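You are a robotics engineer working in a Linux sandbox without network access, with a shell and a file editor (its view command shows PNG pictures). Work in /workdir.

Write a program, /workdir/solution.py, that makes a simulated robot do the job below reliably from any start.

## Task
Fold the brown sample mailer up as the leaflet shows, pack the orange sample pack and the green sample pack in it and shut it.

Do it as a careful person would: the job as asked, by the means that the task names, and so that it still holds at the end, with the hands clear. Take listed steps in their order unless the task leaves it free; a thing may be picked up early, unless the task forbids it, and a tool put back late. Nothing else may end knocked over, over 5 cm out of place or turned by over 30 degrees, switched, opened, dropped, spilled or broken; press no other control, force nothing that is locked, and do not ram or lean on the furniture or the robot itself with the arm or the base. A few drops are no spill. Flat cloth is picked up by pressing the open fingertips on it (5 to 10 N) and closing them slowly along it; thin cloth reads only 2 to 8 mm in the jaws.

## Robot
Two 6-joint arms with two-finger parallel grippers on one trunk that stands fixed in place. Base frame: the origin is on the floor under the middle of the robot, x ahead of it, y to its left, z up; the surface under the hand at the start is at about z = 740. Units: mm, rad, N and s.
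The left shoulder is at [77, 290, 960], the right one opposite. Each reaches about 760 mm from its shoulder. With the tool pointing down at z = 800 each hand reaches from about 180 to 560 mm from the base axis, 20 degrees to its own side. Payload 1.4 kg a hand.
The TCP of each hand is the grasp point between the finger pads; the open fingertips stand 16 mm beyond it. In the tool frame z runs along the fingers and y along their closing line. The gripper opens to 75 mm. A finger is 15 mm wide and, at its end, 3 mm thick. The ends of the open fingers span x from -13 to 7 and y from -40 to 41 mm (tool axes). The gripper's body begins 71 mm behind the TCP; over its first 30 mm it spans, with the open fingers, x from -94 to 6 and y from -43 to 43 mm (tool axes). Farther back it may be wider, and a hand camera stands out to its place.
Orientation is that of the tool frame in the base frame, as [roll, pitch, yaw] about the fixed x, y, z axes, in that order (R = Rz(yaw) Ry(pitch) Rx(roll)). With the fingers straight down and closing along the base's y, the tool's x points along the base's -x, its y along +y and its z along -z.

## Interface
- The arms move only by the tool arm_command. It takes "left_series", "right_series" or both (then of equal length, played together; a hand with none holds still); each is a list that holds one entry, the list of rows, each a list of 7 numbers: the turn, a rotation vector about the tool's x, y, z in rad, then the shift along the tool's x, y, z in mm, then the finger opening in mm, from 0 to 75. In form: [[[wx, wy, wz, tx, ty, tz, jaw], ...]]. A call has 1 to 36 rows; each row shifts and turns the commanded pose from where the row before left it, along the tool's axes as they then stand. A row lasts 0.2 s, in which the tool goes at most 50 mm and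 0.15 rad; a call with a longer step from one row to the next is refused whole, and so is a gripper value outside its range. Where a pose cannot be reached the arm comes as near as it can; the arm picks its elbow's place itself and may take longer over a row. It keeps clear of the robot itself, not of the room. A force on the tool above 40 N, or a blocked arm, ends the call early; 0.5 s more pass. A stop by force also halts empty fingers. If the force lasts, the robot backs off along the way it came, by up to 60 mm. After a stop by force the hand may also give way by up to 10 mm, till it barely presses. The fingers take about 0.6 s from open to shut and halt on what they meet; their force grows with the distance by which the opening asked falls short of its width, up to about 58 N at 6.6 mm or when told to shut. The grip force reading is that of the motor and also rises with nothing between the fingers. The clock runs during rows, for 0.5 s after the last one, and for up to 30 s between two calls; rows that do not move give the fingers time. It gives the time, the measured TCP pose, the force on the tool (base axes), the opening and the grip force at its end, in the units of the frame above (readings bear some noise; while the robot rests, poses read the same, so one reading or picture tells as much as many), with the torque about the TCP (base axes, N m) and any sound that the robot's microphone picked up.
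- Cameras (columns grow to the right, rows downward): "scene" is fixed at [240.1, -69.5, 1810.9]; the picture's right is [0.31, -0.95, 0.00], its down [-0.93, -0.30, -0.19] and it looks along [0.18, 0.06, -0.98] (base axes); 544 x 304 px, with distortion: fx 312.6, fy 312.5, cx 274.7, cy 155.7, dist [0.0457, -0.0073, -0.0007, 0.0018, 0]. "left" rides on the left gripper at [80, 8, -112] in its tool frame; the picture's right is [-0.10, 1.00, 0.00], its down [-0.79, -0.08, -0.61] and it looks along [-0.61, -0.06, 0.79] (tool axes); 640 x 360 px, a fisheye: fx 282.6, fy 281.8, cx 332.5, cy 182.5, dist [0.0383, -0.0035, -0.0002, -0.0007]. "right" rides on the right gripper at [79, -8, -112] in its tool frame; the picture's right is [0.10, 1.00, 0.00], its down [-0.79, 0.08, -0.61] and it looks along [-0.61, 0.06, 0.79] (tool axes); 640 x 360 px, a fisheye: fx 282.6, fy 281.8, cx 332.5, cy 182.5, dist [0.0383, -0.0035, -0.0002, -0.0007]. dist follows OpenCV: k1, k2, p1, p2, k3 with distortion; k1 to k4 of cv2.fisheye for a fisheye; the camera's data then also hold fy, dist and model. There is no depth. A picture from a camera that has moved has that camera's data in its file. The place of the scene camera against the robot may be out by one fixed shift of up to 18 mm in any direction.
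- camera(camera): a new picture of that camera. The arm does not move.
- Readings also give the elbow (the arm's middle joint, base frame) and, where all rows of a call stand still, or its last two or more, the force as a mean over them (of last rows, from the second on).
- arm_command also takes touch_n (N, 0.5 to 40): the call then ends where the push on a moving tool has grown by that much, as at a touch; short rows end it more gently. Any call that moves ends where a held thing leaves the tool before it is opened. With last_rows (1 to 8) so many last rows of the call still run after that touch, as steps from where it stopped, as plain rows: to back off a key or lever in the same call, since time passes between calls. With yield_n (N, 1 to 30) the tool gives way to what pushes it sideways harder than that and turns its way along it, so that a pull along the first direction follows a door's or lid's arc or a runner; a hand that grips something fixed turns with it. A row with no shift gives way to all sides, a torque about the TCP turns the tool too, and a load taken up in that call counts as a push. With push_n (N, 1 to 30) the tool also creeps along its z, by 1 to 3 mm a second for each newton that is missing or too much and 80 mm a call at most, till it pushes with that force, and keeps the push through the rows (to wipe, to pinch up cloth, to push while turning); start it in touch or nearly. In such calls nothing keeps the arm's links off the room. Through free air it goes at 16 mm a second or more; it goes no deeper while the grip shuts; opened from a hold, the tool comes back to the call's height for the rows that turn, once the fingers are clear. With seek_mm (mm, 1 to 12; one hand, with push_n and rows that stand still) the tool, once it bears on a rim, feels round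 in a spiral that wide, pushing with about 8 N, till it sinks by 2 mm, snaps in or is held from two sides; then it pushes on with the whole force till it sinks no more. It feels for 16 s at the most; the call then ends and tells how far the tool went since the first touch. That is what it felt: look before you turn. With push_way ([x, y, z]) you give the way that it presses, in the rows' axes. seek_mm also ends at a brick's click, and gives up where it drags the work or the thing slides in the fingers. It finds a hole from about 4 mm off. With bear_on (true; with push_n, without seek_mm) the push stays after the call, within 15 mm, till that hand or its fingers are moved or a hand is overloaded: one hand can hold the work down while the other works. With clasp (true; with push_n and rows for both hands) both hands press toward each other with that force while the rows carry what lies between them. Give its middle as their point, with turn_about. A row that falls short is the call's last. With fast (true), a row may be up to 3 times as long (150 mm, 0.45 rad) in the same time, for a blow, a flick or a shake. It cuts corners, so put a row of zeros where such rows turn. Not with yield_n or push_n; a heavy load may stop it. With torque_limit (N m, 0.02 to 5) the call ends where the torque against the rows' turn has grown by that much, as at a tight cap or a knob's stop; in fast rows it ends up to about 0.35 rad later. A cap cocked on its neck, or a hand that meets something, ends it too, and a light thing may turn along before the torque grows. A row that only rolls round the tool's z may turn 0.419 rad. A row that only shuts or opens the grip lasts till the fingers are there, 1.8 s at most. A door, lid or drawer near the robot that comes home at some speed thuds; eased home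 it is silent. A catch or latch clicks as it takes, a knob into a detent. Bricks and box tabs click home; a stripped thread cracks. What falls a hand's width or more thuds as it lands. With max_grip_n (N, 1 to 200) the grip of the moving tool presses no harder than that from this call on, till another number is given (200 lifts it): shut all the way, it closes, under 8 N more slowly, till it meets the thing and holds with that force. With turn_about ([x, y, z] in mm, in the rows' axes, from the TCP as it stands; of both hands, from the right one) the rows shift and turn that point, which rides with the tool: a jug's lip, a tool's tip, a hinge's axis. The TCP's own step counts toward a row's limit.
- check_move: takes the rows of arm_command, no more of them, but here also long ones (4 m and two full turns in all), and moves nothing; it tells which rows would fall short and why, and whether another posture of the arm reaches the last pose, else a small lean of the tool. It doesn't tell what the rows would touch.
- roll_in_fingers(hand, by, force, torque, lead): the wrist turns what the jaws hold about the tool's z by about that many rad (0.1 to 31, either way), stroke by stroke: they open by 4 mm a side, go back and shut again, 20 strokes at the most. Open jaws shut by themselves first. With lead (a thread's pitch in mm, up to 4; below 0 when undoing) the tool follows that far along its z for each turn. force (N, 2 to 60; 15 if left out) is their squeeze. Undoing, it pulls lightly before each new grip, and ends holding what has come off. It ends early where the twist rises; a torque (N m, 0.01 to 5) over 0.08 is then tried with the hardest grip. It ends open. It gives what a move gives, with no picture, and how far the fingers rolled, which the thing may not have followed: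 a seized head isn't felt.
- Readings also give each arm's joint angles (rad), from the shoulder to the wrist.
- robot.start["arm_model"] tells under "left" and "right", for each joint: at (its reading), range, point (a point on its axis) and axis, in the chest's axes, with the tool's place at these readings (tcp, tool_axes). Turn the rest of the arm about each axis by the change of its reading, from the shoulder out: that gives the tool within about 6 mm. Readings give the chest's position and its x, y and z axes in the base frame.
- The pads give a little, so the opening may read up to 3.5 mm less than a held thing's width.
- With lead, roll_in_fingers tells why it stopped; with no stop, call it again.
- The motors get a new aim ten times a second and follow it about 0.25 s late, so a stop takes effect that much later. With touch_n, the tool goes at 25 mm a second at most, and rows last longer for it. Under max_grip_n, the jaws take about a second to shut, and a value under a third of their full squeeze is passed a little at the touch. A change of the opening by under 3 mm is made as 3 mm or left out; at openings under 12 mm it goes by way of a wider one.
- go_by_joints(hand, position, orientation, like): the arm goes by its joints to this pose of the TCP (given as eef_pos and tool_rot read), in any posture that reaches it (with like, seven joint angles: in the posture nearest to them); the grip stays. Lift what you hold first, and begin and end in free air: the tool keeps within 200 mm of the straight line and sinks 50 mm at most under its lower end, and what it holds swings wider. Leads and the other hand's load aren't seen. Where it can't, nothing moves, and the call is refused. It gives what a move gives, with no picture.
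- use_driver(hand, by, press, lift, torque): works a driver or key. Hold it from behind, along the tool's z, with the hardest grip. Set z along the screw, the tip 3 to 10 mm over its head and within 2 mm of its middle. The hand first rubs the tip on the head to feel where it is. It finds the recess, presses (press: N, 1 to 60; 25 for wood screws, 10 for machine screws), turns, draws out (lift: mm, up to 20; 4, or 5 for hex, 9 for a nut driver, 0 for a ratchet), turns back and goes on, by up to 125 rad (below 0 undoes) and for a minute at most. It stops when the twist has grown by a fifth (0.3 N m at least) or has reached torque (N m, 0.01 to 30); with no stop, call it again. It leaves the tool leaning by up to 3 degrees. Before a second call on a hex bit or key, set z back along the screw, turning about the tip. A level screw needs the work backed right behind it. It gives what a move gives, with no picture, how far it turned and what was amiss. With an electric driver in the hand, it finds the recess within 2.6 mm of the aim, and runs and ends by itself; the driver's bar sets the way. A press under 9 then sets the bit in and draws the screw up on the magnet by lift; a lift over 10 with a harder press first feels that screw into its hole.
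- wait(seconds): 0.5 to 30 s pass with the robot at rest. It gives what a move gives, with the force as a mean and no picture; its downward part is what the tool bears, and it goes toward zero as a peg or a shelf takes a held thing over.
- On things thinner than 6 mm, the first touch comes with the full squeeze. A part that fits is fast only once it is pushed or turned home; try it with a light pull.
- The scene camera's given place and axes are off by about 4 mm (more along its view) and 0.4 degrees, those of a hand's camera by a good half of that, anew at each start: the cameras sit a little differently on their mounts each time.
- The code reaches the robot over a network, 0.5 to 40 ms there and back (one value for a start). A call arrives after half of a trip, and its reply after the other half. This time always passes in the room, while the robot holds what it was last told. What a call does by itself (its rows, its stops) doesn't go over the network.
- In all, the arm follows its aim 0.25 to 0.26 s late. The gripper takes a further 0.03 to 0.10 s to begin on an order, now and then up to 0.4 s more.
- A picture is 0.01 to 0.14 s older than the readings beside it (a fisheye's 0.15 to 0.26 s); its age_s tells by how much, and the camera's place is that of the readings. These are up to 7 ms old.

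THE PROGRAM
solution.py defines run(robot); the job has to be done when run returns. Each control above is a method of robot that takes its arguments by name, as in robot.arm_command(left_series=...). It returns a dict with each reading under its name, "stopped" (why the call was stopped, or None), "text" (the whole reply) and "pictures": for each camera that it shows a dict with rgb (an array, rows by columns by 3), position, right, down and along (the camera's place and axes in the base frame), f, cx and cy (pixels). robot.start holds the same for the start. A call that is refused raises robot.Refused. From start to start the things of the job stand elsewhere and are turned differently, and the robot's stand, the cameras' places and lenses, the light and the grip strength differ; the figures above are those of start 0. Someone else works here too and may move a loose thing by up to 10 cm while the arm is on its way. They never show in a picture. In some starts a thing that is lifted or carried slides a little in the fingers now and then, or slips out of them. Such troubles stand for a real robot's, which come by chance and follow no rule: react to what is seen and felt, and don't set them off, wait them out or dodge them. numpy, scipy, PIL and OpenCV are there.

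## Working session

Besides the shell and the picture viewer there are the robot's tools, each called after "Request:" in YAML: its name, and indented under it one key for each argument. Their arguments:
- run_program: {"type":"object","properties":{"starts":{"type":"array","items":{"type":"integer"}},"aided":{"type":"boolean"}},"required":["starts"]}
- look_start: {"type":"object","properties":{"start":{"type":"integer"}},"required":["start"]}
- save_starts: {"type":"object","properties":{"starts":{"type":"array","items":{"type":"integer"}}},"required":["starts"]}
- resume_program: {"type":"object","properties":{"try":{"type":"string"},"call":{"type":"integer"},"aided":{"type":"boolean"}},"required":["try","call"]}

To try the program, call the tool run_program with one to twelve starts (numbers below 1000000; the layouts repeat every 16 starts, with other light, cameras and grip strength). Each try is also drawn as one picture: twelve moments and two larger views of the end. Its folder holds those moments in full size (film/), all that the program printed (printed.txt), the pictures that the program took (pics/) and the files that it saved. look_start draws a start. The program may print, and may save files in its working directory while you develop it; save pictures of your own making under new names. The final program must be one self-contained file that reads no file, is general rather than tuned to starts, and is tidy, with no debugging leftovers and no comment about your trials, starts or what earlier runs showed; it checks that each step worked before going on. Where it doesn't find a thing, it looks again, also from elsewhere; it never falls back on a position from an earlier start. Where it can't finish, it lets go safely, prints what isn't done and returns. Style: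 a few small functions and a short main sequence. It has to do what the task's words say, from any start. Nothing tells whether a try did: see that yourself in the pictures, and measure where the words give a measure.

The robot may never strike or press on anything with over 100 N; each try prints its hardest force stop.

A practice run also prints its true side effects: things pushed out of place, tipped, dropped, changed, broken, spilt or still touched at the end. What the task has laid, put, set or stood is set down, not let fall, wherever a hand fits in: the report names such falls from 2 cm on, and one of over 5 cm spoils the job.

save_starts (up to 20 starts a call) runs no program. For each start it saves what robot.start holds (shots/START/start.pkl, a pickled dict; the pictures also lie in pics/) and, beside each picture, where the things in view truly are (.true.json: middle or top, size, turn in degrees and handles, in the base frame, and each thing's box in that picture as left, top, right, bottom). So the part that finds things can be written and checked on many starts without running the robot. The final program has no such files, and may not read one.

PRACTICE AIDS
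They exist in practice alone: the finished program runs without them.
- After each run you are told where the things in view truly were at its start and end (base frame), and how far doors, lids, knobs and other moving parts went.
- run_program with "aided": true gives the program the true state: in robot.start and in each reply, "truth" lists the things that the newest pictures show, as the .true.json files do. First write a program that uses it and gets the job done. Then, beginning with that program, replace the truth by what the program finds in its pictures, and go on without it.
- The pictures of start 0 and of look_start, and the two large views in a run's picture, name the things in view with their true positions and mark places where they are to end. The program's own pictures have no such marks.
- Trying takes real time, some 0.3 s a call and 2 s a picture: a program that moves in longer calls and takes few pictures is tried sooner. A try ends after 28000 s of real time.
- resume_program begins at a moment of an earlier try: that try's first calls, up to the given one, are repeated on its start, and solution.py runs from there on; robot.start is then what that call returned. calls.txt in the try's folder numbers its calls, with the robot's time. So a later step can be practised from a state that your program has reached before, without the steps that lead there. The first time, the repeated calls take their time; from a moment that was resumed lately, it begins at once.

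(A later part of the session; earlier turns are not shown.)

```bash
cd /workdir && cat src/a_geom.py src/b_mailer.py src/c_motion.py
```

```text
import re

import cv2
import numpy as np
from scipy.ndimage import map_coordinates
from scipy.optimize import least_squares
from scipy.spatial.transform import Rotation

# ---------------------------------------------------------------- geometry

SIDE = {"left": 1, "right": -1}
TABLE = 740.0
CARD = 3.0
DOWN = np.diag([-1.0, 1.0, -1.0])
TIP = np.array([0.0, 0.0, 16.0])
norm = np.linalg.norm


def turn(vector):
    return Rotation.from_rotvec(vector).as_matrix()


def turn_vector(R):
    return Rotation.from_matrix(R).as_rotvec()


def rx(deg):
    c, s = np.cos(np.radians(deg)), np.sin(np.radians(deg))
    return np.array([[1, 0, 0], [0, c, -s], [0, s, c]])


def ry(deg):
    c, s = np.cos(np.radians(deg)), np.sin(np.radians(deg))
    return np.array([[c, 0, s], [0, 1, 0], [-s, 0, c]])


def rz(deg):
    c, s = np.cos(np.radians(deg)), np.sin(np.radians(deg))
    return np.array([[c, -s, 0], [s, c, 0], [0, 0, 1]])


def compose(a, b):
    """Poses are pairs (position, rotation matrix); b is given in a's frame."""
    return a[0] + a[1] @ b[0], a[1] @ b[1]


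def inverse(a):
    return -a[1].T @ a[0], a[1].T


# ---------------------------------------------------------------- arm model (joint angles in degrees)

JOINT_MIN = np.array([-148.0, -88, 2, -88, 2, -118])
JOINT_MAX = np.array([173.0, 118, 175, 88, 178, 118])
FLANGE = np.array([[0, 0, 1.0], [0, 1, 0], [-1, 0, 0]])


def chain(side, q):
    """The TCP pose, and a point on and the direction of each joint's axis."""
    r1 = rz(-side * q[0])
    r2 = r1 @ ry(q[1])
    r3 = r2 @ ry(q[2] - 90)
    r4 = r3 @ ry(q[3])
    r5 = r4 @ rz(side * (q[4] - 90))
    r6 = r5 @ rx(-side * q[5])
    points = np.cumsum([[60, 300 * side, 960], r1 @ [20, 0, 0], r2 @ [0, 0, 264], r3 @ [245, 0, 60],
                        r4 @ [74, 0, 0], [0, 0, 0]], axis=0)
    axes = np.array([[0, 0, -side], r1[:, 1], r1[:, 1], r1[:, 1], side * r4[:, 2], -side * r5[:, 0]])
    return (points[5] + r6 @ [166.3, 0, -44], r6 @ FLANGE), points, axes


def joints_for(side, pose):
    """Joint angles for a TCP pose, and the room left to the nearest limit (below 0: out of reach)."""
    p, R = pose
    wrist = p - R @ [44, 0, 166.3] - [60, 300 * side, 960]
    heading = np.degrees(np.arctan2(wrist[1], wrist[0]))
    M = rz(-heading) @ R @ FLANGE.T
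    yaw, pitch = np.degrees([np.arcsin(np.clip(M[1, 0], -1, 1)), np.arctan2(-M[2, 0], M[0, 0])])
    M = rz(-yaw) @ ry(-pitch) @ M
    roll = np.degrees(np.arctan2(M[2, 1], M[1, 1]))
    r, _, z = [np.hypot(wrist[0], wrist[1]) - 20, 0, wrist[2]] - ry(pitch) @ [74, 0, 0]
    a, b = 264.0, np.hypot(245, 60)
    d = np.hypot(r, z)
    shoulder = np.degrees(np.arctan2(r, z) - np.arccos(np.clip((a * a + d * d - b * b) / (2 * a * d), -1, 1)))
    elbow = np.degrees(np.arccos(np.clip((d * d - a * a - b * b) / (2 * a * b), -1, 1)) + np.arctan2(60, 245))
    q = np.array([-side * heading, shoulder, elbow, pitch - shoulder - elbow + 90, 90 + side * yaw, -side * roll])
    return q, min((q - JOINT_MIN).min(), (JOINT_MAX - q).min(), a + b - d)


def error_modes(side, q):
    """Columns: how each possible flaw of the arm shifts (mm) and turns (rad) the TCP."""
    (p, R), points, axes = chain(side, q)

    def twist(axis, centre):
        return np.radians(np.r_[np.cross(axis, p - centre), axis])

    masses = [1.25, 0.85, 0.46, 0.35, 0.6]
    centres = np.vstack([(points[1:4] + points[2:5]) / 2, points[4] + np.outer([20, 75], R[:, 2])])
    load = [axes[i] @ np.cross(masses[i - 1:] @ (centres[i - 1:] - points[i]), [0, 0, -0.00981]) for i in (1, 2, 3)]
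    offsets = [twist(a, c) for a, c in zip(axes, points)]
    shifts = [np.r_[a, 0, 0, 0] for a in [*R.T, *np.eye(3)]]
    leans = [twist(a, p) for a in R.T[:2]] + [twist(a, [350, 100 * side, 800]) for a in np.eye(3)]
    return np.array(offsets + shifts + leans + [offsets[i + 1] * (load[i] - m) for i, m in enumerate((7, 4, 0))]).T


ERROR_MEAN = np.r_[np.zeros(15), -1.3, 0, 0.1, 0.2, 0.6]
ERROR_SPREAD = np.r_[0.7, 1, 1.2, 2, 2, 3, [2.5] * 3, [6] * 3, 1.5, 1.5, 0.8, 0.8, 0.8, 0.07, 0.2, 0.5]


# ---------------------------------------------------------------- cameras

def given_pose(pic):
    u, _, v = np.linalg.svd(np.array([pic["right"], pic["down"], pic["along"]], float).T)
    return np.array(pic["position"], float), u @ v


def project(pic, pose, points):
    X, k = (np.asarray(points, float) - pose[0]) @ pose[1], pic["dist"]
    if pic["model"] == "fisheye":
        r = np.hypot(X[..., 0], X[..., 1]) + 1e-9
        t = np.arctan2(r, X[..., 2])
        g = t * np.polyval([*k[::-1], 1], np.minimum(t, 1.6) ** 2) / r
        x, y = X[..., 0] * g, X[..., 1] * g
    else:
        a, b = X[..., 0] / np.maximum(X[..., 2], 1), X[..., 1] / np.maximum(X[..., 2], 1)
        r2 = np.minimum(a * a + b * b, 3)
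        g = np.polyval([k[4], k[1], k[0], 1], r2)
        x = a * g + 2 * k[2] * a * b + k[3] * (r2 + 2 * a * a)
        y = b * g + 2 * k[3] * a * b + k[2] * (r2 + 2 * b * b)
    return np.stack([x * pic["f"] + pic["cx"], y * pic["fy"] + pic["cy"]], -1)


def rays(pic, pose, pixels):
    K = np.array([[pic["f"], 0, pic["cx"]], [0, pic["fy"], pic["cy"]], [0, 0, 1]])
    undistort = cv2.fisheye.undistortPoints if pic["model"] == "fisheye" else cv2.undistortPoints
    flat = undistort(np.array(pixels, float).reshape(-1, 1, 2), K, np.array(pic["dist"], float)).reshape(-1, 2)
    return np.c_[flat, np.ones(len(flat))] @ pose[1].T


def top_view(pic, pose, xs, ys, z):
    """The picture as it falls on a level plane: rows follow xs, columns ys."""
    X, Y = np.meshgrid(xs, ys, indexing="ij")
    uv = project(pic, pose, np.stack([X, Y, np.full(X.shape, z)], -1)).astype(np.float32)
    return cv2.remap(pic["rgb"], uv[..., 0], uv[..., 1], cv2.INTER_LINEAR)


# ---------------------------------------------------------------- the mailer
# Mailer frame: origin on the table under the middle of the floor panel, u toward the lid, v to the left.
# A panel: the one it hangs on, a point of their crease, the way from the crease into it, its outline when flat.

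def mirrored(half):
    return half + [(u, -v) for u, v in half[::-1]]


EAR = [(65, 94.8), (122.3, 94.8), (119.7, 127.3), (106.3, 151.3), (68, 151.3), (65, 148)]
WING = [(127.5, 86.7), (127.5, 93), (129, 98), (138, 112.5), (157.5, 129.2), (178.3, 140.4), (218.2, 140.4), (237.6, 86.7)]
PANELS = {"floor": (None, (0, 0), (1, 0), mirrored([(-61.5, 98.2), (61.5, 98.2)])),
          "front": ("floor", (-61.5, 0), (-1, 0), mirrored([(-113.5, 3), (-117, 8), (-124, 10), (-124, 94.8), (-61.5, 94.8)])),
          "back": ("floor", (61.5, 0), (1, 0), mirrored([(61.5, 94.8), (124.6, 94.8)])),
          "lid": ("back", (124.6, 0), (1, 0), mirrored([(124.6, 86.7), (244, 86.7)])),
          "tuck": ("lid", (244, 0), (1, 0), mirrored([(244, 82.8), (284, 81.8), (295, 74.6), (300.4, 62.5)]))}
for _hand, _side in SIDE.items():
    for _name, _parent, _crease, _outline in (
            ("front ear", "front", 94.8, [(-u, v) for u, v in EAR]), ("back ear", "back", 94.8, EAR), ("wing", "lid", 86.7, WING),
            ("outer", "floor", 98.2, [(-63, 98.2), (-63, 161), (63, 161), (63, 98.2)]),
            ("rim", _hand + " outer", 161, [(-59.1, 161), (-58.8, 168), (58.8, 168), (59.1, 161)]),
            ("inner", _hand + " rim", 168, [(-58.8, 168), (-56, 227.8), (56, 227.8), (58.8, 168)])):
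        PANELS[_hand + " " + _name] = _parent, (0, _crease * _side), (0, _side), [(u, v * _side) for u, v in _outline]


def fold(angles):
    """Each panel's pose (from its flat place to its folded one) at these crease angles; those left out are 0."""
    poses = {None: (np.zeros(3), np.eye(3))}
    for name, (parent, crease, way, _) in PANELS.items():
        R, pivot = turn(np.radians(angles.get(name, 0)) * np.array([way[1], -way[0], 0])), np.array([*crease, CARD / 2])
        poses[name] = compose(poses[parent], (pivot - R @ pivot, R))
    return poses


# ---------------------------------------------------------------- moving the hands

FRICTION = np.array([0.05, 0.27, 0.25, 0.52, 0.53, 0.5])
STIFFNESS = np.radians([240e3, 240e3, 240e3, 15e3, 15e3, 9e3])
FREE = np.zeros(6)


class Failed(Exception):
    pass


class Arm:
    """What one arm was last told, and how its true pose differs from the one that it reads."""

    def __init__(self, hand, state):
        self.hand, self.side = hand, SIDE[hand]
        self.flaws, self.mount = ERROR_MEAN.copy(), MOUNT[hand]
        self.jaw = float(np.clip(state[hand + "_finger_gap"], 0, 75))
        self.restart(state)

    def restart(self, state):
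        self.told = self.read(state)
        self.q = joints_for(self.side, self.told)[0]
        self.lead, self.trim = np.zeros(6), np.zeros(3)
        self.aim, self.load = self.true(self.told), FREE

    def read(self, state):
        return (np.array(state[self.hand + "_eef_pos"], float),
                Rotation.from_euler("xyz", state[self.hand + "_tool_rot"]).as_matrix())

    def error(self, pose):
        return error_modes(self.side, joints_for(self.side, pose)[0]) @ self.flaws

    def true(self, read):
        e = self.error(read)
        return read[0] + e[:3], turn(e[3:]) @ read[1]

    def reading_for(self, pose):
        read = pose
        for _ in range(2):
            e = self.error(read)
            read = pose[0] - e[:3], turn(-e[3:]) @ pose[1]
        return read

    def row(self, pose, jaw, load):
        """The next row toward a true pose; each joint is led by as much as friction and the load hold it back."""
        p, R = self.reading_for(pose)
        q = joints_for(self.side, (p + self.trim, R))[0]
        self.lead = np.clip(self.lead + (q - self.q) / 0.15, -1, 1)
        _, points, axes = chain(self.side, q)
        ahead = FRICTION * self.lead + np.c_[np.cross(axes, p - points), axes] @ load / STIFFNESS
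        told = chain(self.side, np.clip(q + ahead, JOINT_MIN + 0.5, JOINT_MAX - 0.5))[0]
        shift, R = compose(inverse(self.told), told)
        w = turn_vector(R)
        shift, w = shift / max(1, norm(shift) / 49), w / max(1, norm(w) / 0.148)
        self.told = compose(self.told, (shift, turn(w)))
        self.q, self.aim, self.jaw, self.load = q, pose, jaw, load
        return [float(x) for x in (*w, *shift, jaw)]


class Cell:
    """The two arms and the mailer's place. Hand poses are those of the fingertips' middle in the mailer frame."""

    def __init__(self, robot):
        self.robot, self.state = robot, robot.start
        self.arms = {hand: Arm(hand, robot.start) for hand in SIDE}
        self.place, self.angles = np.array([350.0, 0, 0]), {}

    def frame(self, place=None):
        x, y, yaw = self.place if place is None else place
        return np.array([x, y, TABLE]), rz(yaw)

    def to_base(self, p, R):
        return compose(self.frame(), (np.asarray(p, float) - R @ TIP, R))

    def from_base(self, pose):
        p, R = compose(inverse(self.frame()), pose)
        return p + R @ TIP, R

    def aim(self, hand):
        return self.from_base(self.arms[hand].aim)

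    def tip(self, hand):
        arm = self.arms[hand]
        return self.from_base(arm.true(arm.read(self.state)))

    def line(self, hand, stops, speed=100):
        """Rows' poses, openings and loads on straight lines through the stops."""
        arm, path = self.arms[hand], []
        (p0, R0), jaw0, load0 = self.aim(hand), arm.jaw, arm.load
        for p, R, jaw, load in stops:
            w, load = turn_vector(R0.T @ R), (load.reshape(2, 3) @ self.frame()[1].T).ravel()
            n = int(max(norm(p - p0) / (0.2 * speed), norm(w) / min(0.11, 0.002 * speed), norm((load - load0)[:3]) / 8))
            for t in np.arange(1, n + 2) / (n + 1):
                path.append((self.to_base(p0 + (p - p0) * t, R0 @ turn(w * t)), jaw0 + (jaw - jaw0) * t,
                             load0 + (load - load0) * t))
            p0, R0, jaw0, load0 = p, R, jaw, load
        return path

    def swing(self, hand, pose, jaw):
        """Rows' poses that go by the joints to a TCP pose in the base frame."""
        arm = self.arms[hand]
        q0, q1 = (joints_for(arm.side, arm.reading_for(p))[0] for p in (arm.aim, pose))
        n = 1
        while True:
            poses = [chain(arm.side, q0 + (q1 - q0) * i / n)[0] for i in range(n + 1)]
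            longest = max(max(norm(a[0] - b[0]) / 38, norm(turn_vector(a[1].T @ b[1])) / 0.115)
                          for a, b in zip(poses, poses[1:]))
            if longest <= 1:
                return [(arm.true(p), jaw, FREE) for p in poses[1:]]
            n = int(n * longest) + 1

    def play(self, paths, rest=0, **options):
        for hand, path in paths.items():
            for pose, _, _ in path:
                q, room = joints_for(SIDE[hand], self.arms[hand].reading_for(pose))
                if room < 0 and not getattr(self.robot.__class__, 'dry', 0):  # DEV
                    print("LIMIT", hand, q.round(), room.round(1), self.from_base(pose)[0].round())  # DEV
                    raise Failed("the %s hand does not reach there" % hand)
        first, n = 0, max(map(len, paths.values())) + rest
        while first < n:
            series = {hand + "_series": [[self.arms[hand].row(*path[min(i, len(path) - 1)])
                                          for i in range(first, min(n, first + 36))]] for hand, path in paths.items()}
            self.state = self.robot.arm_command(**series, **options)
            stop = self.state["stopped"] or ("out of reach" if "out of reach" in self.state["text"] else "")
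            for hand in paths if stop else ():
                self.arms[hand].restart(self.state)
            if "left the tool" in stop:
                first += int(re.search(r"row (\d+)|$", stop).group(1) or 36)
            elif stop:
                raise Failed("a move was stopped: " + stop)
            else:
                first += 36

    def go(self, hand, *stops, speed=100, rest=0, **options):
        self.play({hand: self.line(hand, stops, speed)}, rest, **options)

    def travel(self, **stops):
        self.play({hand: self.swing(hand, self.to_base(p, R), jaw) for hand, (p, R, jaw, _) in stops.items()})

    def grip(self, hand, jaw, force=200):
        arm = self.arms[hand]
        self.play({hand: [(arm.aim, jaw, arm.load)]}, rest=2, max_grip_n=force)
        return self.state[hand + "_finger_gap"]

    def settle(self, hand, within=0.8, axes=(1, 1, 1)):
        """Trim the command till the fingertips rest where they are aimed."""
        arm = self.arms[hand]
        for _ in range(4):
            miss = (self.aim(hand)[0] - self.tip(hand)[0]) * axes
            if norm(miss) < within:
                break
            arm.trim = np.clip(arm.trim + 0.9 * self.frame()[1] @ miss, -8, 8)
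            self.play({hand: [(arm.aim, arm.jaw, arm.load)]}, rest=1)

    def picture(self, camera):
        return self.robot.camera(camera=camera)["pictures"][camera]


def tool(yaw, pitch=0, roll=0):
    """Fingers down with the camera on the -u side, then leaned (pitch > 0: the tips toward the camera's side;
    roll > 0: the tips to the left as the camera sees it) and turned about the vertical."""
    return rz(yaw) @ rx(roll) @ ry(pitch) @ DOWN


def at(point, R, gap=0, finger=0, push=(0, 0, 0), shut=False):
    """A stop that puts a fingertip (finger: 1 or -1 along the tool's y, 0 for both) over the point with its lowest
    corner at the point's height, and pushes there with the given force."""
    tip = R @ [0, finger * (gap / 2 + 1.4), 0]
    sag = 6.5 * abs(R[2, 0]) + (1.4 if finger else gap / 2 + 2.8) * abs(R[2, 1])
    return np.add(point, [0, 0, sag]) - tip, R, 0 if shut else gap, np.r_[push, np.cross(tip + R @ TIP, push)]


def park(cell, *hands):
    cell.play({h: cell.swing(h, (np.array([290.0, 420 * SIDE[h], 970]), DOWN), 75) for h in hands})


def calibrate(cell):
    """Look at the flat blank from several poses of each hand; fit the arms' flaws and the blank's place."""
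    points, normals = edge_samples([OUTLINE] + SLOTS)
    centre = compose(cell.frame(), (np.array([40.0, 0, 0]), DOWN))[0]
    views = []
    for hand, arm in cell.arms.items():
        shots = []
        for yaw, pitch, roll, distance in ((-90, -10, 0, 290), (-85, 15, 0, 260), (-40, 0, -20, 280), (0, 10, 0, 250),
                                           (50, 10, -20, 260), (70, 20, 0, 250)):
            R = tool(yaw * arm.side, pitch, roll * arm.side)
            p = centre - R @ [-0.42, 0, 0.9] * distance - R @ arm.mount[0]
            p[2] = max(p[2], TABLE + 80)
            for _ in range(40):
                if joints_for(arm.side, (p, R))[1] > 6:
                    cell.play({hand: cell.swing(hand, (p, R), 75)}, rest=2)
                    shots.append((cell.picture(hand), arm.read(cell.state)))
                    break
                p[:2] += 0.02 * ([200, 300 * arm.side] - p[:2])
        park(cell, hand)
        arm.mount = camera_mount(hand, [pic for pic, _ in shots])
        for pic, read in shots:
            guess = compose(inverse(cell.frame()), compose(arm.true(read), arm.mount))
            _, matches = fit_camera(pic, guess, points, normals)
            print(hand, len(matches[0]), end="; ")  # DEV
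            if len(matches[0]) > 90:
                views.append((hand, pic, read, error_modes(arm.side, joints_for(arm.side, read)[0]), matches))
                adjust(cell, views)


def adjust(cell, views):
    n = len(ERROR_MEAN)

    def flaws(x, hand):
        return ERROR_MEAN + ERROR_SPREAD * (x[3:3 + n] if hand == "left" else x[3 + n:])

    def residuals(x):
        out = [x[3:], x[:3] * cell.place_weight]
        for hand, pic, read, modes, (points, uv, normals) in views:
            e = modes @ flaws(x, hand)
            camera = compose((read[0] + e[:3], turn(e[3:]) @ read[1]), cell.arms[hand].mount)
            camera = compose(inverse(cell.frame(cell.place + x[:3])), camera)
            out.append(((project(pic, camera, points) - uv) * normals).sum(1) / 2.5)
        return np.concatenate(out)

    x = least_squares(residuals, np.zeros(3 + 2 * n)).x
    cell.place = cell.place + x[:3]
    for hand, arm in cell.arms.items():
        arm.flaws = flaws(x, hand)
```

```bash
cd /workdir && cat src/b_vision.py dev/harness.py dev/build.py dev/dry.py dev/q.py dev/p.sh
```

```text
# ---------------------------------------------------------------- the flat blank
# Mailer frame: origin on the table under the middle of the floor panel, u toward the lid, v to the left.

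HALF_OUTLINE = [(-113.5, 3), (-117, 8), (-124, 10), (-124, 94), (-122.2, 94.5), (-119.6, 127.3), (-106.3, 151.3),
                (-68, 151.3), (-65, 148), (-63, 148), (-63, 161), (-59.1, 161.1), (-56, 227.8), (-46, 227.8),
                (-45, 231), (-21, 231), (-20, 227.8), (20, 227.8), (21, 231), (45, 231), (46, 227.8), (56, 227.8),
                (59.1, 161.1), (63, 161), (63, 148), (65, 148), (68, 151.3), (106.3, 151.3), (119.9, 127.3),
                (122.4, 94.5), (127.5, 93), (129, 98), (138, 112.5), (157.5, 129.2), (178.3, 140.4),
                (218.2, 140.4), (237.4, 87.3), (244, 86), (244.1, 82.8), (284, 81.8), (295, 74.6), (300.4, 62.5)]
OUTLINE = np.r_[HALF_OUTLINE, np.array(HALF_OUTLINE)[::-1] * [1, -1]]
SLOT = np.array([(-12.3, -2.2), (12.3, -2.2), (12.3, 2.2), (-12.3, 2.2)])
SLOTS = [SLOT + (u, v) for u in (-32.3, 32.3) for v in (-90.9, 90.9)]
MOUNT = {"left": (np.array([80.3, 7.8, -112]), turn(np.radians([-28.43, -31.39, 91.8]))),
         "right": (np.array([79.2, -8.5, -112]), turn(np.radians([-30.57, -27.74, 81.1])))}


def edge_samples(polygons, step=4.0):
    """Points along the polygons' sides, and the directions there that lead off the card."""
    points, normals = [], []
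    for polygon in polygons:
        for a, b in zip(polygon, np.roll(polygon, -1, 0)):
            n = int(norm(b - a) // step)
            for i in range(n):
                points.append([*(a + (b - a) * (i + 0.5) / n), CARD])
                normals.append(np.array([a[1] - b[1], b[0] - a[0], 0]) / norm(b - a))
    return np.array(points), np.array(normals)


def camera_mount(hand, pics):
    """The camera's pose in the tool frame, from where it sees the two open fingertips."""
    grey = np.max([p["rgb"].mean(2) for p in pics], 0).astype(np.float32)
    tips = []
    for y in (-39.6, 39.6):
        u, v = project(pics[0], MOUNT[hand], [6.5, y, 15.3]).astype(int)
        window = cv2.resize(grey[v - 22:v + 23, u - 22:u + 23], None, fx=5, fy=5, interpolation=cv2.INTER_CUBIC)
        dark = (window < (np.median(window) + window.min()) / 2).astype(np.uint8)
        _, labels, stats, _ = cv2.connectedComponentsWithStats(dark)
        rows, cols = np.nonzero(labels == 1 + stats[1:, 4].argmax())
        near = (rows > rows.min() + 5) & (rows < rows.min() + 25)
        tips.append([u - 22.4 + cols[near].mean() / 5, v - 22.4 + rows.min() / 5])
    d = rays(pics[0], MOUNT[hand], tips)
    depth = np.linalg.lstsq(np.c_[-d[0], d[1]], [0, 79.2, 0], rcond=None)[0]
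    return [6.5, 0, 15.3] - depth @ d / 2, MOUNT[hand][1]


def brownness(rgb):
    c = rgb.astype(np.float32)
    return (c[..., 0] - c[..., 2]) / (c.sum(-1) + 60)


def find_blank(pic, pose):
    """Rough place (x, y, yaw) of the flat blank in one picture, and how well its shape matches there."""
    res = 5.0
    xs, ys = np.arange(-150, 950, res), np.arange(-700, 700, res)
    view = top_view(pic, pose, xs, ys, TABLE + CARD)
    brown, seen = brownness(view), view.max(2) > 70
    brown = (np.clip((brown - np.percentile(brown[seen], 40)) / 0.05, 0, 1) * 2 - 1) * seen
    best = (-1, None)
    for yaw in range(-180, 180, 3):
        shape = cv2.fillPoly(np.zeros((141, 141), np.uint8),
                             [np.round((OUTLINE @ rz(yaw)[:2, :2].T)[:, ::-1] / res + 70).astype(np.int32)], 1)
        rim = cv2.dilate(shape, np.ones((9, 9))) - shape
        score = cv2.matchTemplate(brown.astype(np.float32), np.float32(shape / shape.sum() - rim / rim.sum()),
                                  cv2.TM_CCORR) / 2
        i, j = np.unravel_index(score.argmax(), score.shape)
        if score[i, j] > best[0]:
            best = score[i, j], np.array([xs[i + 70], ys[j + 70], yaw])
    return best[1], best[0]


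def match_edges(pic, pose, points, normals, reach):
    """For each model point the strongest brown-to-grey step within reach pixels along its normal."""
    c = cv2.GaussianBlur(pic["rgb"].astype(np.float32), (0, 0), 0.7)
    dark = cv2.morphologyEx(np.uint8(c[..., 0] < 110), cv2.MORPH_OPEN, np.ones((7, 7)))
    warmth = np.where(cv2.dilate(dark, np.ones((9, 9))), np.nan, c[..., 0] - c[..., 2])
    uv = project(pic, pose, points)
    n = (project(pic, pose, points + np.cross(normals, [0, 0, 1])) - uv)[:, ::-1] * [-1, 1]
    n *= (np.sign(((project(pic, pose, points + normals) - uv) * n).sum(1)) / norm(n, axis=1))[:, None]
    s = np.arange(-reach - 2, reach + 2.01, 0.5)
    X = uv[:, None] + n[:, None] * s[:, None]
    w = map_coordinates(warmth, [X[..., 1], X[..., 0]], order=1, cval=np.nan)
    step = np.nan_to_num(w[:, :-6] + w[:, 1:-5] + w[:, 2:-4] - w[:, 4:-2] - w[:, 5:-1] - w[:, 6:]) / 3
    i, k = np.arange(len(uv)), step[:, 1:-1].argmax(1) + 1
    a, b, c = step[i, k - 1], step[i, k], step[i, k + 1]
    offset = s[3 + k] + 0.25 * np.clip((c - a) / np.maximum(2 * b - a - c, 1e-6), -1, 1)
    return uv + n * offset[:, None], n, (b > 12) & (b >= np.maximum(a, c)) & (np.minimum(a, c) > 0)


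def fit_camera(pic, pose, points, normals, reaches=(40, 25, 15, 8, 4, 2)):
    """Camera pose in the mailer frame that lays the model's edges on the picture's; also the matches."""
    for reach in reaches:
        uv, n, ok = match_edges(pic, pose, points, normals, reach)

        def moved(x):
            return pose[0] + x[:3], turn(x[3:] / 300) @ pose[1]

        fit = least_squares(lambda x: np.r_[((project(pic, moved(x), points[ok]) - uv[ok]) * n[ok]).sum(1), x * 0.02],
                            np.zeros(6), loss="cauchy", f_scale=reach / 6)
        pose = moved(fit.x)
    ok[ok] = abs(fit.fun[:-6]) < 1
    return pose, (points[ok], uv[ok], n[ok])


# ================= DEV HARNESS
import pickle, base64, traceback
np.set_printoptions(precision=1, suppress=True, linewidth=200)
REF={'left outer wall':(0,98.2),'right outer wall':(0,-98.2),'back wall':(61.5,0),'front wall':(-61.5,0)}
SHORT={'left outer wall':'Lo','left wall top':'Lt','left inner wall':'Li','right outer wall':'Ro','right wall top':'Rt','right inner wall':'Ri','front wall':'F','back wall':'B','left front ear':'LFe','right front ear':'RFe','left back ear':'LBe','right back ear':'RBe','lid':'lid','left lid wing':'Lw','right lid wing':'Rw','tuck flap':'T'}
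class Spy:
    def __init__(s, robot, n=0):
        s.r=robot; s.start=robot.start; s.n=n; s.Refused=robot.Refused; s.truth=robot.start.get('truth'); s.pics=[]; s.cell=None; s.log=[]
    def __getattr__(s, name):
        def f(**kw):
            r=getattr(s.r,name)(**kw); s.n+=1
            if r.get('truth'): s.truth=r['truth']
            for k in r:
                if not k.startswith(('left_','right_','chest','left joints','right joints')) and k not in('time','text','truth','pictures','stops so far') and not k.startswith('stopped in') and r[k]: print('  [call %d %s: %s]'%(s.n,k,r[k]))
            if name=='arm_command': s.log.append(dict(n=s.n,state={k:v for k,v in r.items() if k not in('pictures','text')},told={h:a.told for h,a in s.cell.arms.items()},hands=[k[:-7] for k in kw if 'series' in k]))
            if name=='camera':
                c=s.cell; h=kw['camera']
                s.pics.append(dict(n=s.n,cam=h,pic=r['pictures'][h],truth=r.get('truth'),cell=dump(c)))
            return r
        return f
def dump(c):
    d={k:v for k,v in c.__dict__.items() if k not in('robot','arms','state')}
    return pickle.dumps((d,{h:a.__dict__ for h,a in c.arms.items()},{k:v for k,v in c.state.items() if k not in('pictures','text','truth')}))
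def true_place(truth):
    a=[];b=[]
    for t in truth or []:
        if t['name'][20:] in REF: a.append(REF[t['name'][20:]]); b.append(t['pivot'][:2])
        if t['name']=='brown sample mailer': m=t
    if not truth: return None
    if len(a)<3: return np.array([*m['centre'][:2],m['yaw']+90])
    a=np.array(a)@[1,1j];b=np.array(b)@[1,1j]; w=np.angle(((b-b.mean())*np.conj(a-a.mean())).sum()); c=b.mean()-np.exp(1j*w)*a.mean()
    return np.array([c.real,c.imag,np.degrees(w)])
def angles(c):
    return {SHORT[t['name'][20:]]:t['now'] for t in c.robot.truth or [] if t['name'][20:] in SHORT}
def show(c, label='', hands=(), cams=()):
    for k in cams: c.picture(k)
    A=angles(c); m=[t for t in c.robot.truth or [] if t['name']=='brown sample mailer']
    s='%d %s:'%(c.robot.n,label)
    for h in hands:
        s+=' %s%s e%s f%s g%.0f/%.0f'%(h[0].upper(),c.tip(h)[0],c.tip(h)[0]-c.aim(h)[0],np.round(c.state[h+'_wrist_force']).astype(int),c.state[h+'_finger_gap'],c.state[h+'_grasp_force'])
    if m: s+=' |box %s z%d t%d|'%((true_place(c.robot.truth)-c.place),m[0]['centre'][2]-741,m[0]['tilt'])
    print(' '.join(s.split()),' '.join('%s=%d'%(k,A[k]) for k in SHORT.values() if k in A and abs(A[k])>0.9))
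def run_stages(robot, stages, saved=None):
    spy=Spy(robot); c=Cell(spy); spy.cell=c; ck={}
    if saved:
        n,blob=pickle.loads(base64.b64decode(saved)); d,arms,st=pickle.loads(blob)
        c.__dict__.update(d); spy.n=n; c.state=st
        for h in arms: c.arms[h].__dict__.update(arms[h])
    try:
        for name in stages:
            print('==',name,'call',spy.n,'t',c.state['time'])
            eval(name if '(' in name else name+'(c)')
            c.state=spy.wait(seconds=0.5)
            ck[name]=(spy.n,dump(c)); show(c,'after '+name)
    except Exception:
        print(traceback.format_exc()[-900:])
    pickle.dump(ck,open('ck.pkl','wb')); pickle.dump(spy.pics,open('pics.pkl','wb')); pickle.dump(spy.log,open('log.pkl','wb'))
# usage: build.py [-r rundir stage] stage1 stage2 ...
import sys,glob,pickle,base64,os
a=sys.argv[1:]; saved=None
if a[0]=='-r':
    ck=pickle.load(open(glob.glob(f'runs/{a[1]}*')[0]+'/ck.pkl','rb')); print('resume',os.path.basename(glob.glob(f'runs/{a[1]}*')[0]),'call',ck[a[2]][0])
    saved=base64.b64encode(pickle.dumps(ck[a[2]])).decode(); a=a[3:]
s=''.join(open(f).read() for f in sorted(glob.glob('src/*.py'))+['dev/harness.py','dev/exp.py'])
s+=f'\ndef run(robot):\n    run_stages(robot,{a!r},{saved!r})\n'
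compile(s,'solution.py','exec'); open('solution.py','w').write(s)
if saved and not os.environ.get('NODRY'):
    G={'__name__':'x'}; exec(open('dev/dry.py').read(),G); G['dry'](a,saved=saved)
# ideal robot; prints limits and clearances.  usage: dry.py x y yaw stage...
exec(open('/workdir/dev/load.py').read()); exec(open('/workdir/dev/model.py').read()); exec(open('/workdir/dev/exp.py').read())
import collections
GRID={}
for _n,(_,_,_,_o) in PANELS.items():
    _o=np.array(_o,np.float32); _g=[(u,v,1.5) for u in np.arange(-130,305,9.) for v in np.arange(-230,231,9.) if cv2.pointPolygonTest(_o,(u,v),False)>0]
    GRID[_n]=np.r_[np.array(_g).reshape(-1,3),edge_samples([_o.astype(float)],5)[0]]
class Fake:
    Refused=Exception; truth=None; n=0; dry=True; cell=None
    def __init__(s):
        s.pose={h:(np.array([290.0,420*SIDE[h],970]),DOWN) for h in SIDE}; s.jaw={h:75 for h in SIDE}; s.t=0; s.start=s.state(); s.worst={}
    def state(s):
        d={'stopped':None,'time':s.t,'text':'','pictures':{k:None for k in('left','right','scene')}}
        for h in SIDE:
            d[h+'_eef_pos']=s.pose[h][0]; d[h+'_tool_rot']=Rotation.from_matrix(s.pose[h][1]).as_euler('xyz'); d[h+'_finger_gap']=s.jaw[h]; d[h+'_wrist_force']=[0,0,0]
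        return d
    def arm_command(s,**kw):
        hs=[h for h in SIDE if h+'_series' in kw]; s.n+=1; s.t+=0.5; c=s.cell
        P={n:compose(c.frame(),p) for n,p in fold(getattr(c,'angles',{})).items() if n}; X={n:GRID[n]@P[n][1].T+P[n][0] for n in P}; X={n:x for n,x in X.items() if x[:,2].max()>TABLE+25}
        for i in range(len(kw[hs[0]+'_series'][0])):
            s.t+=0.2; w={}
            for h in hs:
                r=kw[h+'_series'][0][i]; s.pose[h]=compose(s.pose[h],(np.array(r[3:6]),turn(r[:3]))); s.jaw[h]=r[6]
                w['body']=min(w.get('body',999),body_gap(SIDE[h],s.pose[h],r[6])); w['room'+h[0]]=joints_for(SIDE[h],s.pose[h])[1]
                true=c.arms[h].aims.pop(0); w['table']=min(w.get('table',999),table_gap(SIDE[h],true,r[6])+6)
                a,b,rad=arm_caps(SIDE[h],true,r[6])
                for n,x in X.items():
                    D=segd(a[:,None],b[:,None],x[None],x[None])-rad[:,None]; k=D.min(1).argmin()
                    w[h[0]+('fin' if k<6 else 'cam' if k in(11,12) else 'body')+':'+n]=D.min()+9
            w['arm']=arm_gap(s.pose['left'],s.jaw['left'],s.pose['right'],s.jaw['right'])
            for k in w: s.worst[k]=min(s.worst.get(k,999),w[k])
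        return s.state()
    def wait(s,seconds): s.t+=seconds; return s.state()
    def camera(s,camera): return s.state()
_row=Arm.row
def row(s,pose,jaw,load): s.__dict__.setdefault('aims',[]).append(pose); return _row(s,pose,jaw,load)
Arm.row=row
Cell.settle=lambda *a,**k:None
def show(c,label='',hands=(),cams=()):
    bad={k:int(v)-9*(':' in k)-6*(k=='table') for k,v in c.robot.worst.items() if v<(12 if k[:4]!='room' else 5)}
    if bad: print(label,str(bad).replace("'",''))
    c.robot.worst={}
def angles(c): return collections.defaultdict(float)
def dry(stages,place=None,saved=None):
    c=Cell(Fake()); c.robot.cell=c
    if saved:
        n,blob=pickle.loads(base64.b64decode(saved)); d,arms,st=pickle.loads(blob); c.__dict__.update(d)
        for h in arms: c.arms[h].__dict__.update(arms[h]); c.robot.pose[h]=c.arms[h].told; c.robot.jaw[h]=c.arms[h].jaw
        c.state=c.robot.state()
    else: c.place=np.array(place,float)
    for name in stages: eval(name if '(' in name else name+'(c)'); show(c,'end '+name)
    print('time',round(c.robot.t))
if __name__=='__main__': dry(sys.argv[4:],sys.argv[1:4])
# q.py "x,y,yaw" hand "stop expr"...
exec(open('/workdir/dev/load.py').read()); exec(open('/workdir/dev/model.py').read())
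x,y,w=eval(sys.argv[1]); s=SIDE[sys.argv[2]]
for e in sys.argv[3:]:
    p,R,j,_=eval(e); P=compose((np.array([x,y,740.]),rz(w)),(p-R@TIP,R)); q,r=joints_for(s,P); print(e,q.round(),round(r),'body',round(body_gap(s,P,j)),'table',round(table_gap(s,P,j)))
#!/bin/bash
# p.sh run [from [to]] : printed lines without the noise
grep -v '^==' /workdir/runs/$1*/printed.txt | grep -v ' after ' | sed -n "${2:-1},${3:-999}p" | cut -c1-${4:-230}
```

```bash
cd /workdir && sed -i 's/hold(c,h,-8,-35\*SIDE\[h\],tool(0,-18),20,70,high=130)/hold(c,h,-8,35*SIDE[h],tool(0,-18,-8*SIDE[h]),20,70,high=130)/' dev/exp.py && python3 dev/build.py -r 023 drag inner_pinches front0 back1 back2 front1 "ears(c,'left')" "ears(c,'right')" creases "rails(c,'right')" "roll(c,'left')"; ls runs | tail -5; cat dev/model.py
```

```text
resume 023_start15 call 34
150 {rooml: 3}
out {lfin:left front ear: -4, lfin:left back ear: -3, lfin:left wing: 2}
out {rfin:right front ear: -4, rfin:right back ear: -3}
nudge {rfin:right back ear: -4}
nudge {rfin:right front ear: -1}
on {rfin:right front ear: 0, rfin:right back ear: -3, lfin:left inner: -3}
55 {rfin:right front ear: 0, rfin:right back ear: -4}
36 {rfin:right front ear: 2, rfin:right back ear: -2}
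18 {rfin:right back ear: -2}
180 {lfin:left inner: 2}
240 {lfin:left front ear: 2}
270 {lfin:left front ear: 1}
open {lfin:left front ear: 2, lfin:left outer: 1}
time 229
041_start15
042_start15
043_start15
044_start15
045_start15
# ---- offline collision model
CAPS=[(0,1,[0,1,14],[-2,12,-58],4),(0,1,[-5,1,14],[-62,12,-56],4),(0,1,[0,14,-60],[-70,14,-62],10),
   (0,0,[-82,-32,-80],[-82,32,-80],12),(0,0,[-6,-32,-80],[-6,32,-80],12),(0,0,[-82,32,-80],[-6,32,-80],12),(0,0,[-82,-32,-80],[-6,-32,-80],12),
   (0,0,[-44,0,-100],[-44,0,-166],31),(0,0,[84,-8,-118],[84,8,-118],14),(0,0,[-20,0,-125],[80,0,-120],5),
   (1,0,[5.7,-7,6.6],[7,1,-9],43.5),(1,0,[45,0,-6],[72,0,72.5],33),(1,0,[0,0,0],[77,0,0],33),(2,0,[31,0,60],[240,0,67],40)]
ISHAND=np.array([c[0]==0 for c in CAPS for _ in range(1+c[1])])
def arm_caps(side,pose,jaw):
    q=joints_for(side,pose)[0]; _,pts,_=chain(side,q)
    r3 = rz(-side * q[0]) @ ry(q[1]) @ ry(q[2] - 90); F=[pose,(pts[3],r3@ry(q[3])),(pts[2],r3)]
    a=[];b=[];r=[]
    for f,fin,p,q_,rad in CAPS:
        for s in ((1,-1) if fin else (1,)):
            off=np.array([0,s*jaw/2*fin,0]); a.append(F[f][0]+F[f][1]@(np.multiply(p,[1,s,1])+off)); b.append(F[f][0]+F[f][1]@(np.multiply(q_,[1,s,1])+off)); r.append(rad)
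    return np.array(a),np.array(b),np.array(r)
def segd(p,q,r,s):
    d1=q-p;d2=s-r;w=p-r; a=(d1*d1).sum(-1)+1e-9;e=(d2*d2).sum(-1)+1e-9;f=(d2*w).sum(-1);c=(d1*w).sum(-1);b=(d1*d2).sum(-1)
    u=np.clip((b*f-c*e)/(a*e-b*b+1e-6),0,1); t=np.clip((b*u+f)/e,0,1); u=np.clip((b*t-c)/a,0,1)
    return norm(w+d1*u[...,None]-d2*t[...,None],axis=-1)
def arm_gap(pl,jl,pr,jr):
    a,b,r=arm_caps(1,pl,jl); c,d,_=arm_caps(-1,pr,jr)
    D=segd(a[:,None],b[:,None],c[None],d[None])-r[:,None]-r-8*(ISHAND[:,None]^ISHAND[None])
    return D.min()
def body_gap(side,pose,jaw):
    a,b,r=arm_caps(side,pose,jaw); X=np.r_[a,b]; dx=X[:,0]-163; dz=np.maximum(X[:,2]-861,810-X[:,2])
    return (np.hypot(np.maximum(dx,0),np.maximum(dz,0))+np.minimum(np.maximum(dx,dz),0)-np.r_[r,r]).min()-6
def table_gap(side,pose,jaw):
    a,b,r=arm_caps(side,pose,jaw); return (np.minimum(a[:,2],b[:,2])-r)[4:].min()-TABLE
```

View /workdir/start0/pics/000_scene.png

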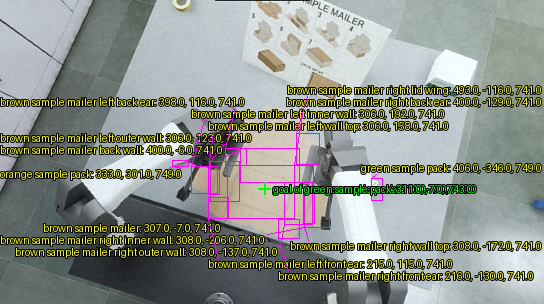

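Request:
resume_program:
  try: "023_start15"
  call: 34
  aided: true

```text
start 15: the program ran to its end; ended at 310 s after 138 calls; force stops 0; side effects: sample mailer left inner is still touched; picture: runs/046_start15/film.png
truly, at the start (base frame, mm): brown sample mailer middle [391.0, 93.0, 741.0], turned -108.0 degrees; orange sample pack middle [458.0, 483.0, 749.0], turned 11.0 degrees; brown sample mailer inside top [394.0, 92.0, 743.0], turned -108.0 degrees; green sample pack middle [363.0, -279.0, 749.0], turned 155.0 degrees; brown sample mailer right inner wall middle [331.0, -96.0, 741.0], turned to 0.0 degrees (shut 90.0, open 0.0); brown sample mailer right wall top middle [341.0, -64.0, 741.0], turned to 0.0 degrees (shut 90.0, open 0.0); brown sample mailer right outer wall middle [352.0, -31.0, 741.0], turned to 0.0 degrees (shut 90.0, open 0.0); brown sample mailer left front ear middle [340.0, 238.0, 741.0], turned to -0.0 degrees (shut 90.0, open 0.0); brown sample mailer right front ear middle [266.0, 4.0, 741.0], turned to -0.0 degrees (shut 90.0, open 0.0); brown sample mailer right back ear middle [441.0, -51.0, 741.0], turned to 0.0 degrees (shut 90.0, open 0.0); brown sample mailer left outer wall middle [430.0, 217.0, 741.0], turned to 0.0 degrees (shut 90.0, open 0.0); brown sample mailer front wall middle [302.0, 121.0, 741.0], turned to 0.0 degrees (shut 90.0, open 0.0); brown sample mailer left wall top middle [440.0, 251.0, 741.0], turned to 0.0 degrees (shut 90.0, open 0.0); brown sample mailer left inner wall middle [451.0, 283.0, 741.0], turned to 0.0 degrees (shut 90.0, open 0.0); brown sample mailer right lid wing middle [534.0, -68.0, 741.0], turned to 0.0 degrees (shut 90.0, open 0.0); brown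 sample mailer left back ear middle [515.0, 183.0, 741.0], turned to 0.0 degrees (shut 90.0, open 0.0)
truly, at the end (base frame, mm): brown sample mailer middle [393.0, 66.0, 742.0], turned -97.0 degrees; orange sample pack middle [458.0, 483.0, 749.0], turned 11.0 degrees; brown sample mailer inside top [397.0, 65.0, 743.0], turned -97.0 degrees; green sample pack middle [363.0, -279.0, 749.0], turned 155.0 degrees; brown sample mailer left inner wall middle [411.0, 207.0, 831.0], turned to 17.8 degrees (shut 90.0, open 0.0); brown sample mailer left wall top middle [410.0, 198.0, 798.0], turned to 1.3 degrees (shut 90.0, open 0.0); brown sample mailer right inner wall middle [372.0, -108.0, 806.0], turned to 12.8 degrees (shut 90.0, open 0.0); brown sample mailer right wall top middle [375.0, -85.0, 781.0], turned to -0.6 degrees (shut 90.0, open 0.0); brown sample mailer left front ear middle [352.0, 175.0, 781.0], turned to 71.9 degrees (shut 90.0, open 0.0); brown sample mailer left outer wall middle [408.0, 180.0, 768.0], turned to 58.2 degrees (shut 90.0, open 0.0); brown sample mailer right back ear middle [439.0, -46.0, 781.0], turned to 68.7 degrees (shut 90.0, open 0.0); brown sample mailer right outer wall middle [378.0, -57.0, 760.0], turned to 36.2 degrees (shut 90.0, open 0.0); brown sample mailer right front ear middle [327.0, -31.0, 781.0], turned to 70.7 degrees (shut 90.0, open 0.0); brown sample mailer left back ear middle [465.0, 163.0, 781.0], turned to 68.1 degrees (shut 90.0, open 0.0); brown sample mailer right lid wing middle [510.0, -60.0, 844.0], turned to 0.0 degrees (shut 90.0, open 0.0); brown sample mailer left lid wing middle [532.0, 159.0, 847.0], turned to 14.8 degrees (shut 90.0, open 0.0)
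truly, parts that move: brown sample mailer right inner wall turns from 90 (shut) to 0 (open) degrees: 0 at the start, -0.3 to 36.6 on the way, 12.8 at the end; brown sample mailer right wall top turns from 90 (shut) to 0 (open) degrees: 0 at the start, -0.6 to 9.2 on the way, -0.6 at the end; brown sample mailer right outer wall turns from 90 (shut) to 0 (open) degrees: 0 at the start, -0.1 to 104.8 on the way, 36.2 at the end; brown sample mailer left front ear turns from 90 (shut) to 0 (open) degrees: -0 at the start, -9.2 to 143.4 on the way, 71.9 at the end; brown sample mailer right front ear turns from 90 (shut) to 0 (open) degrees: -0 at the start, -9.2 to 141.4 on the way, 70.7 at the end; brown sample mailer right back ear turns from 90 (shut) to 0 (open) degrees: 0 at the start, -4.3 to 137.9 on the way, 68.7 at the end; brown sample mailer left outer wall turns from 90 (shut) to 0 (open) degrees: 0 at the start, -0.1 to 104.3 on the way, 58.2 at the end; brown sample mailer front wall turns from 90 (shut) to 0 (open) degrees: 0 at the start, 0 to 140.2 on the way, 59.8 at the end
1 -7.9] f[ 0 1 27] g69/0 |box [0.5 0. 0. ] z0 t0| Li=13 Rt=1 F=70 B=67 LBe=-1 Lw=15
131 out: |box [0. 0. 0.] z0 t0| Li=13 Rt=1 F=64 B=60 LFe=72 LBe=68 Lw=14
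133 after ears(c,'left'): |box [0. 0. 0.] z0 t0| Li=13 Rt=1 F=64 B=60 LFe=72 LBe=68 Lw=14
== ears(c,'right') call 133 t 230.2
137 hold: L[-15.1 41.4 1.4] e[-7.1 6.4 -8.9] f[-1 -3 28] g69/0 |box [0. 0. 0.] z0 t0| Li=13 Rt=1 Ri=13 F=64 B=60 LFe=72 LBe=68
144 out: |box [0. 0. 0.] z0 t0| Rt=1 Ri=13 F=65 B=55 LFe=71 RFe=70 LBe=68 RBe=69
146 after ears(c,'right'): |box [0. 0. 0.] z0 t0| Rt=1 Ri=13 F=65 B=55 LFe=71 RFe=70 LBe=68 RBe=69
== creases call 146 t 262.1
150 up: R[ 0.6 -77.2 71.1] e[ 3.6 -0.1 1.8] f[ 0 -5 6] g0/43 |box [1.5 1.8 0.7] z0 t0| Ro=104 Rt=9 Ri=19 F=63 B=54 LFe=71 RFe=131 LBe=68 RBe=120
152 out: R[ -6.5 -183.4 68. ] e[-3.5 -1.9 -3.2] f[0 1 2] g0/43 |box [1.5 1.8 0.7] z0 t0| Li=13 Ro=49 Rt=1 Ri=15 F=61 B=53 LFe=71 RFe=71 LBe=68 RBe=69
157 hold: R[-14.5 -46.5 2.5] e[ -6.5 -11.5 -7.8] f[-1 1 28] g69/0 |box [1.5 1.8 0.7] z0 t0| Li=13 Ro=49 Rt=1 Ri=15 F=61 B=53 LFe=71 RFe=70 LBe=68 RBe=69
161 up: L[-3. 81.2 67.6] e[ 0. 4.1 -1.7] f[-4 6 6] g0/43 |box [ 2.2 -2.2 -1.2] z0 t0| Lo=104 Lt=2 Li=18 Ro=49 Rt=1 Ri=15 F=60 B=53 LFe=125 RFe=70 LBe=115 RBe=69
163 out: L[ -2.7 183.4 68. ] e[ 0.3 1.9 -3.2] f[-1 0 1] g0/44 |box [ 2.2 -2.2 -1.2] z0 t0| Lo=48 Lt=1 Li=17 Ro=49 Rt=1 Ri=15 F=59 B=53 LFe=72 RFe=70 LBe=68 RBe=69
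165 after creases: |box [ 2.8 -2. -1. ] z0 t0| Lo=48 Lt=1 Li=17 Ro=49 Rt=1 Ri=15 F=59 B=53 LFe=72 RFe=70 LBe=68 RBe=68
== rails(c,'right') call 165 t 300.3
172 nudge: R[ 2. -91.5 90.5] e[ 1.9 -0.4 -0.8] f[ 0 0 -2] g75/0 |box [-1.5 37.2 -4.9] z1 t0| Lo=58 Lt=1 Li=17 Ro=36 Ri=12 LFe=71 RFe=70 LBe=68 RBe=68 Lw=14
LIMIT right [ 22.  29. 128.  -5.  48. 119.] -1.4 [ -6. -79.  96.]
Traceback (most recent call last):
  File "solution.py", line 561, in run_stages
    eval(name if '(' in name else name+'(c)')
    ~~~~^^^^^^^^^^^^^^^^^^^^^^^^^^^^^^^^^^^^^
  File "<string>", line 1, in <module>
  File "solution.py", line 639, in rails
    c.go(h,N(48,85),N(48,72)); c.go(h,N(48,65,5),N(26,60,5),N(34,80),speed=40); show(c,'nudge',[h],[h,o]); sync(c)
    ~~~~^^^^^^^^^^^^^^^^^^^^^
  File "solution.py", line 418, in go
    self.play({hand: self.line(hand, stops, speed)}, rest, **options)
    ~~~~~~~~~^^^^^^^^^^^^^^^^^^^^^^^^^^^^^^^^^^^^^^^^^^^^^^^^^^^^^^^^
  File "solution.py", line 401, in play
    raise Failed("the %s hand does not reach there" % hand)
<run_path>.Failed: the right hand does not reach there
```

```bash
cd /workdir && dev/p.sh 046 1 12
```

```text
44 shut: L[-16.6 198.2 -4.2] e[-6.6 8.1 -6.1] f[ 2 -1 29] g73/6 |box [0. 0.6 0.1] z1 t0| 
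46 rolled: L[-15.2 185.8 18.7] e[-5.2 -0.4 -7.8] f[ 1 -3 27] g61/12 |box [2.8 0.3 1.2] z1 t0| Lt=2 Li=41
49 up: L[ -7.9 198.3 70.9] e[ 2.1 3.9 -2.2] f[ 0 1 -2] g75/0 |box [ 2.8 -0.7 1.2] z1 t0| Li=13
59 shut: R[ -13.4 -199.4 -2. ] e[-3.4 -9.3 -3.9] f[ 0 0 27] g71/14 |box [ 1. -2. -0.4] z1 t0| Li=13
61 rolled: R[ -11.3 -187.9 21.3] e[-1.3 -1.7 -5.1] f[-1 2 24] g62/8 |box [ 1. -1.5 -0.6] z1 t0| Rt=6 Ri=36
64 up: R[ -9.1 -196.7 72.9] e[ 0.9 -2.3 -0.1] f[ 0 1 -1] g75/0 |box [ 2.2 3. -1.1] z1 t0| Li=13 Ri=13
75 shut: R[-95.9 28.9 -6.8] e[-8.8 -6.1 -9.5] f[ 2 1 28] g68/8 |box [-1. 0.5 0.1] z1 t0| Li=13 Ri=13
77 rolled: R[-81. 32.7 20. ] e[ 1.2 -2.3 -8.3] f[ 2 -1 28] g59/16 |box [0. 0. 0.] z1 t0| Li=13 Ri=13 F=47
80 up: R[-93.7 35.3 73.5] e[-0.9 0.3 -0.2] f[ 3 5 -1] g75/0 |box [-0.2 0.2 -0. ] z1 t0| Li=13 Ri=13 F=20
82 seesaw: R[-73.7 -25. 8. ] e[ -5.7 -10. -6. ] f[-3 -3 26] g74/0 |box [-2. -0.5 0.5] z12 t10| Li=13 Ri=13 F=10
85 under: L[195.8 122.3 5. ] e[-4.2 0.3 -2.8] f[ 6 1 -3] g0/43 |box [-2. -0.5 0.5] z12 t10| Ri=13 F=10
87 deep: L[196.3 74.3 52.6] e[-1.7 2.3 -5.5] f[-4 2 3] g0/43 |box [-3.8 -2.2 -0.5] z23 t21| Ri=13 F=20 Lw=3
```

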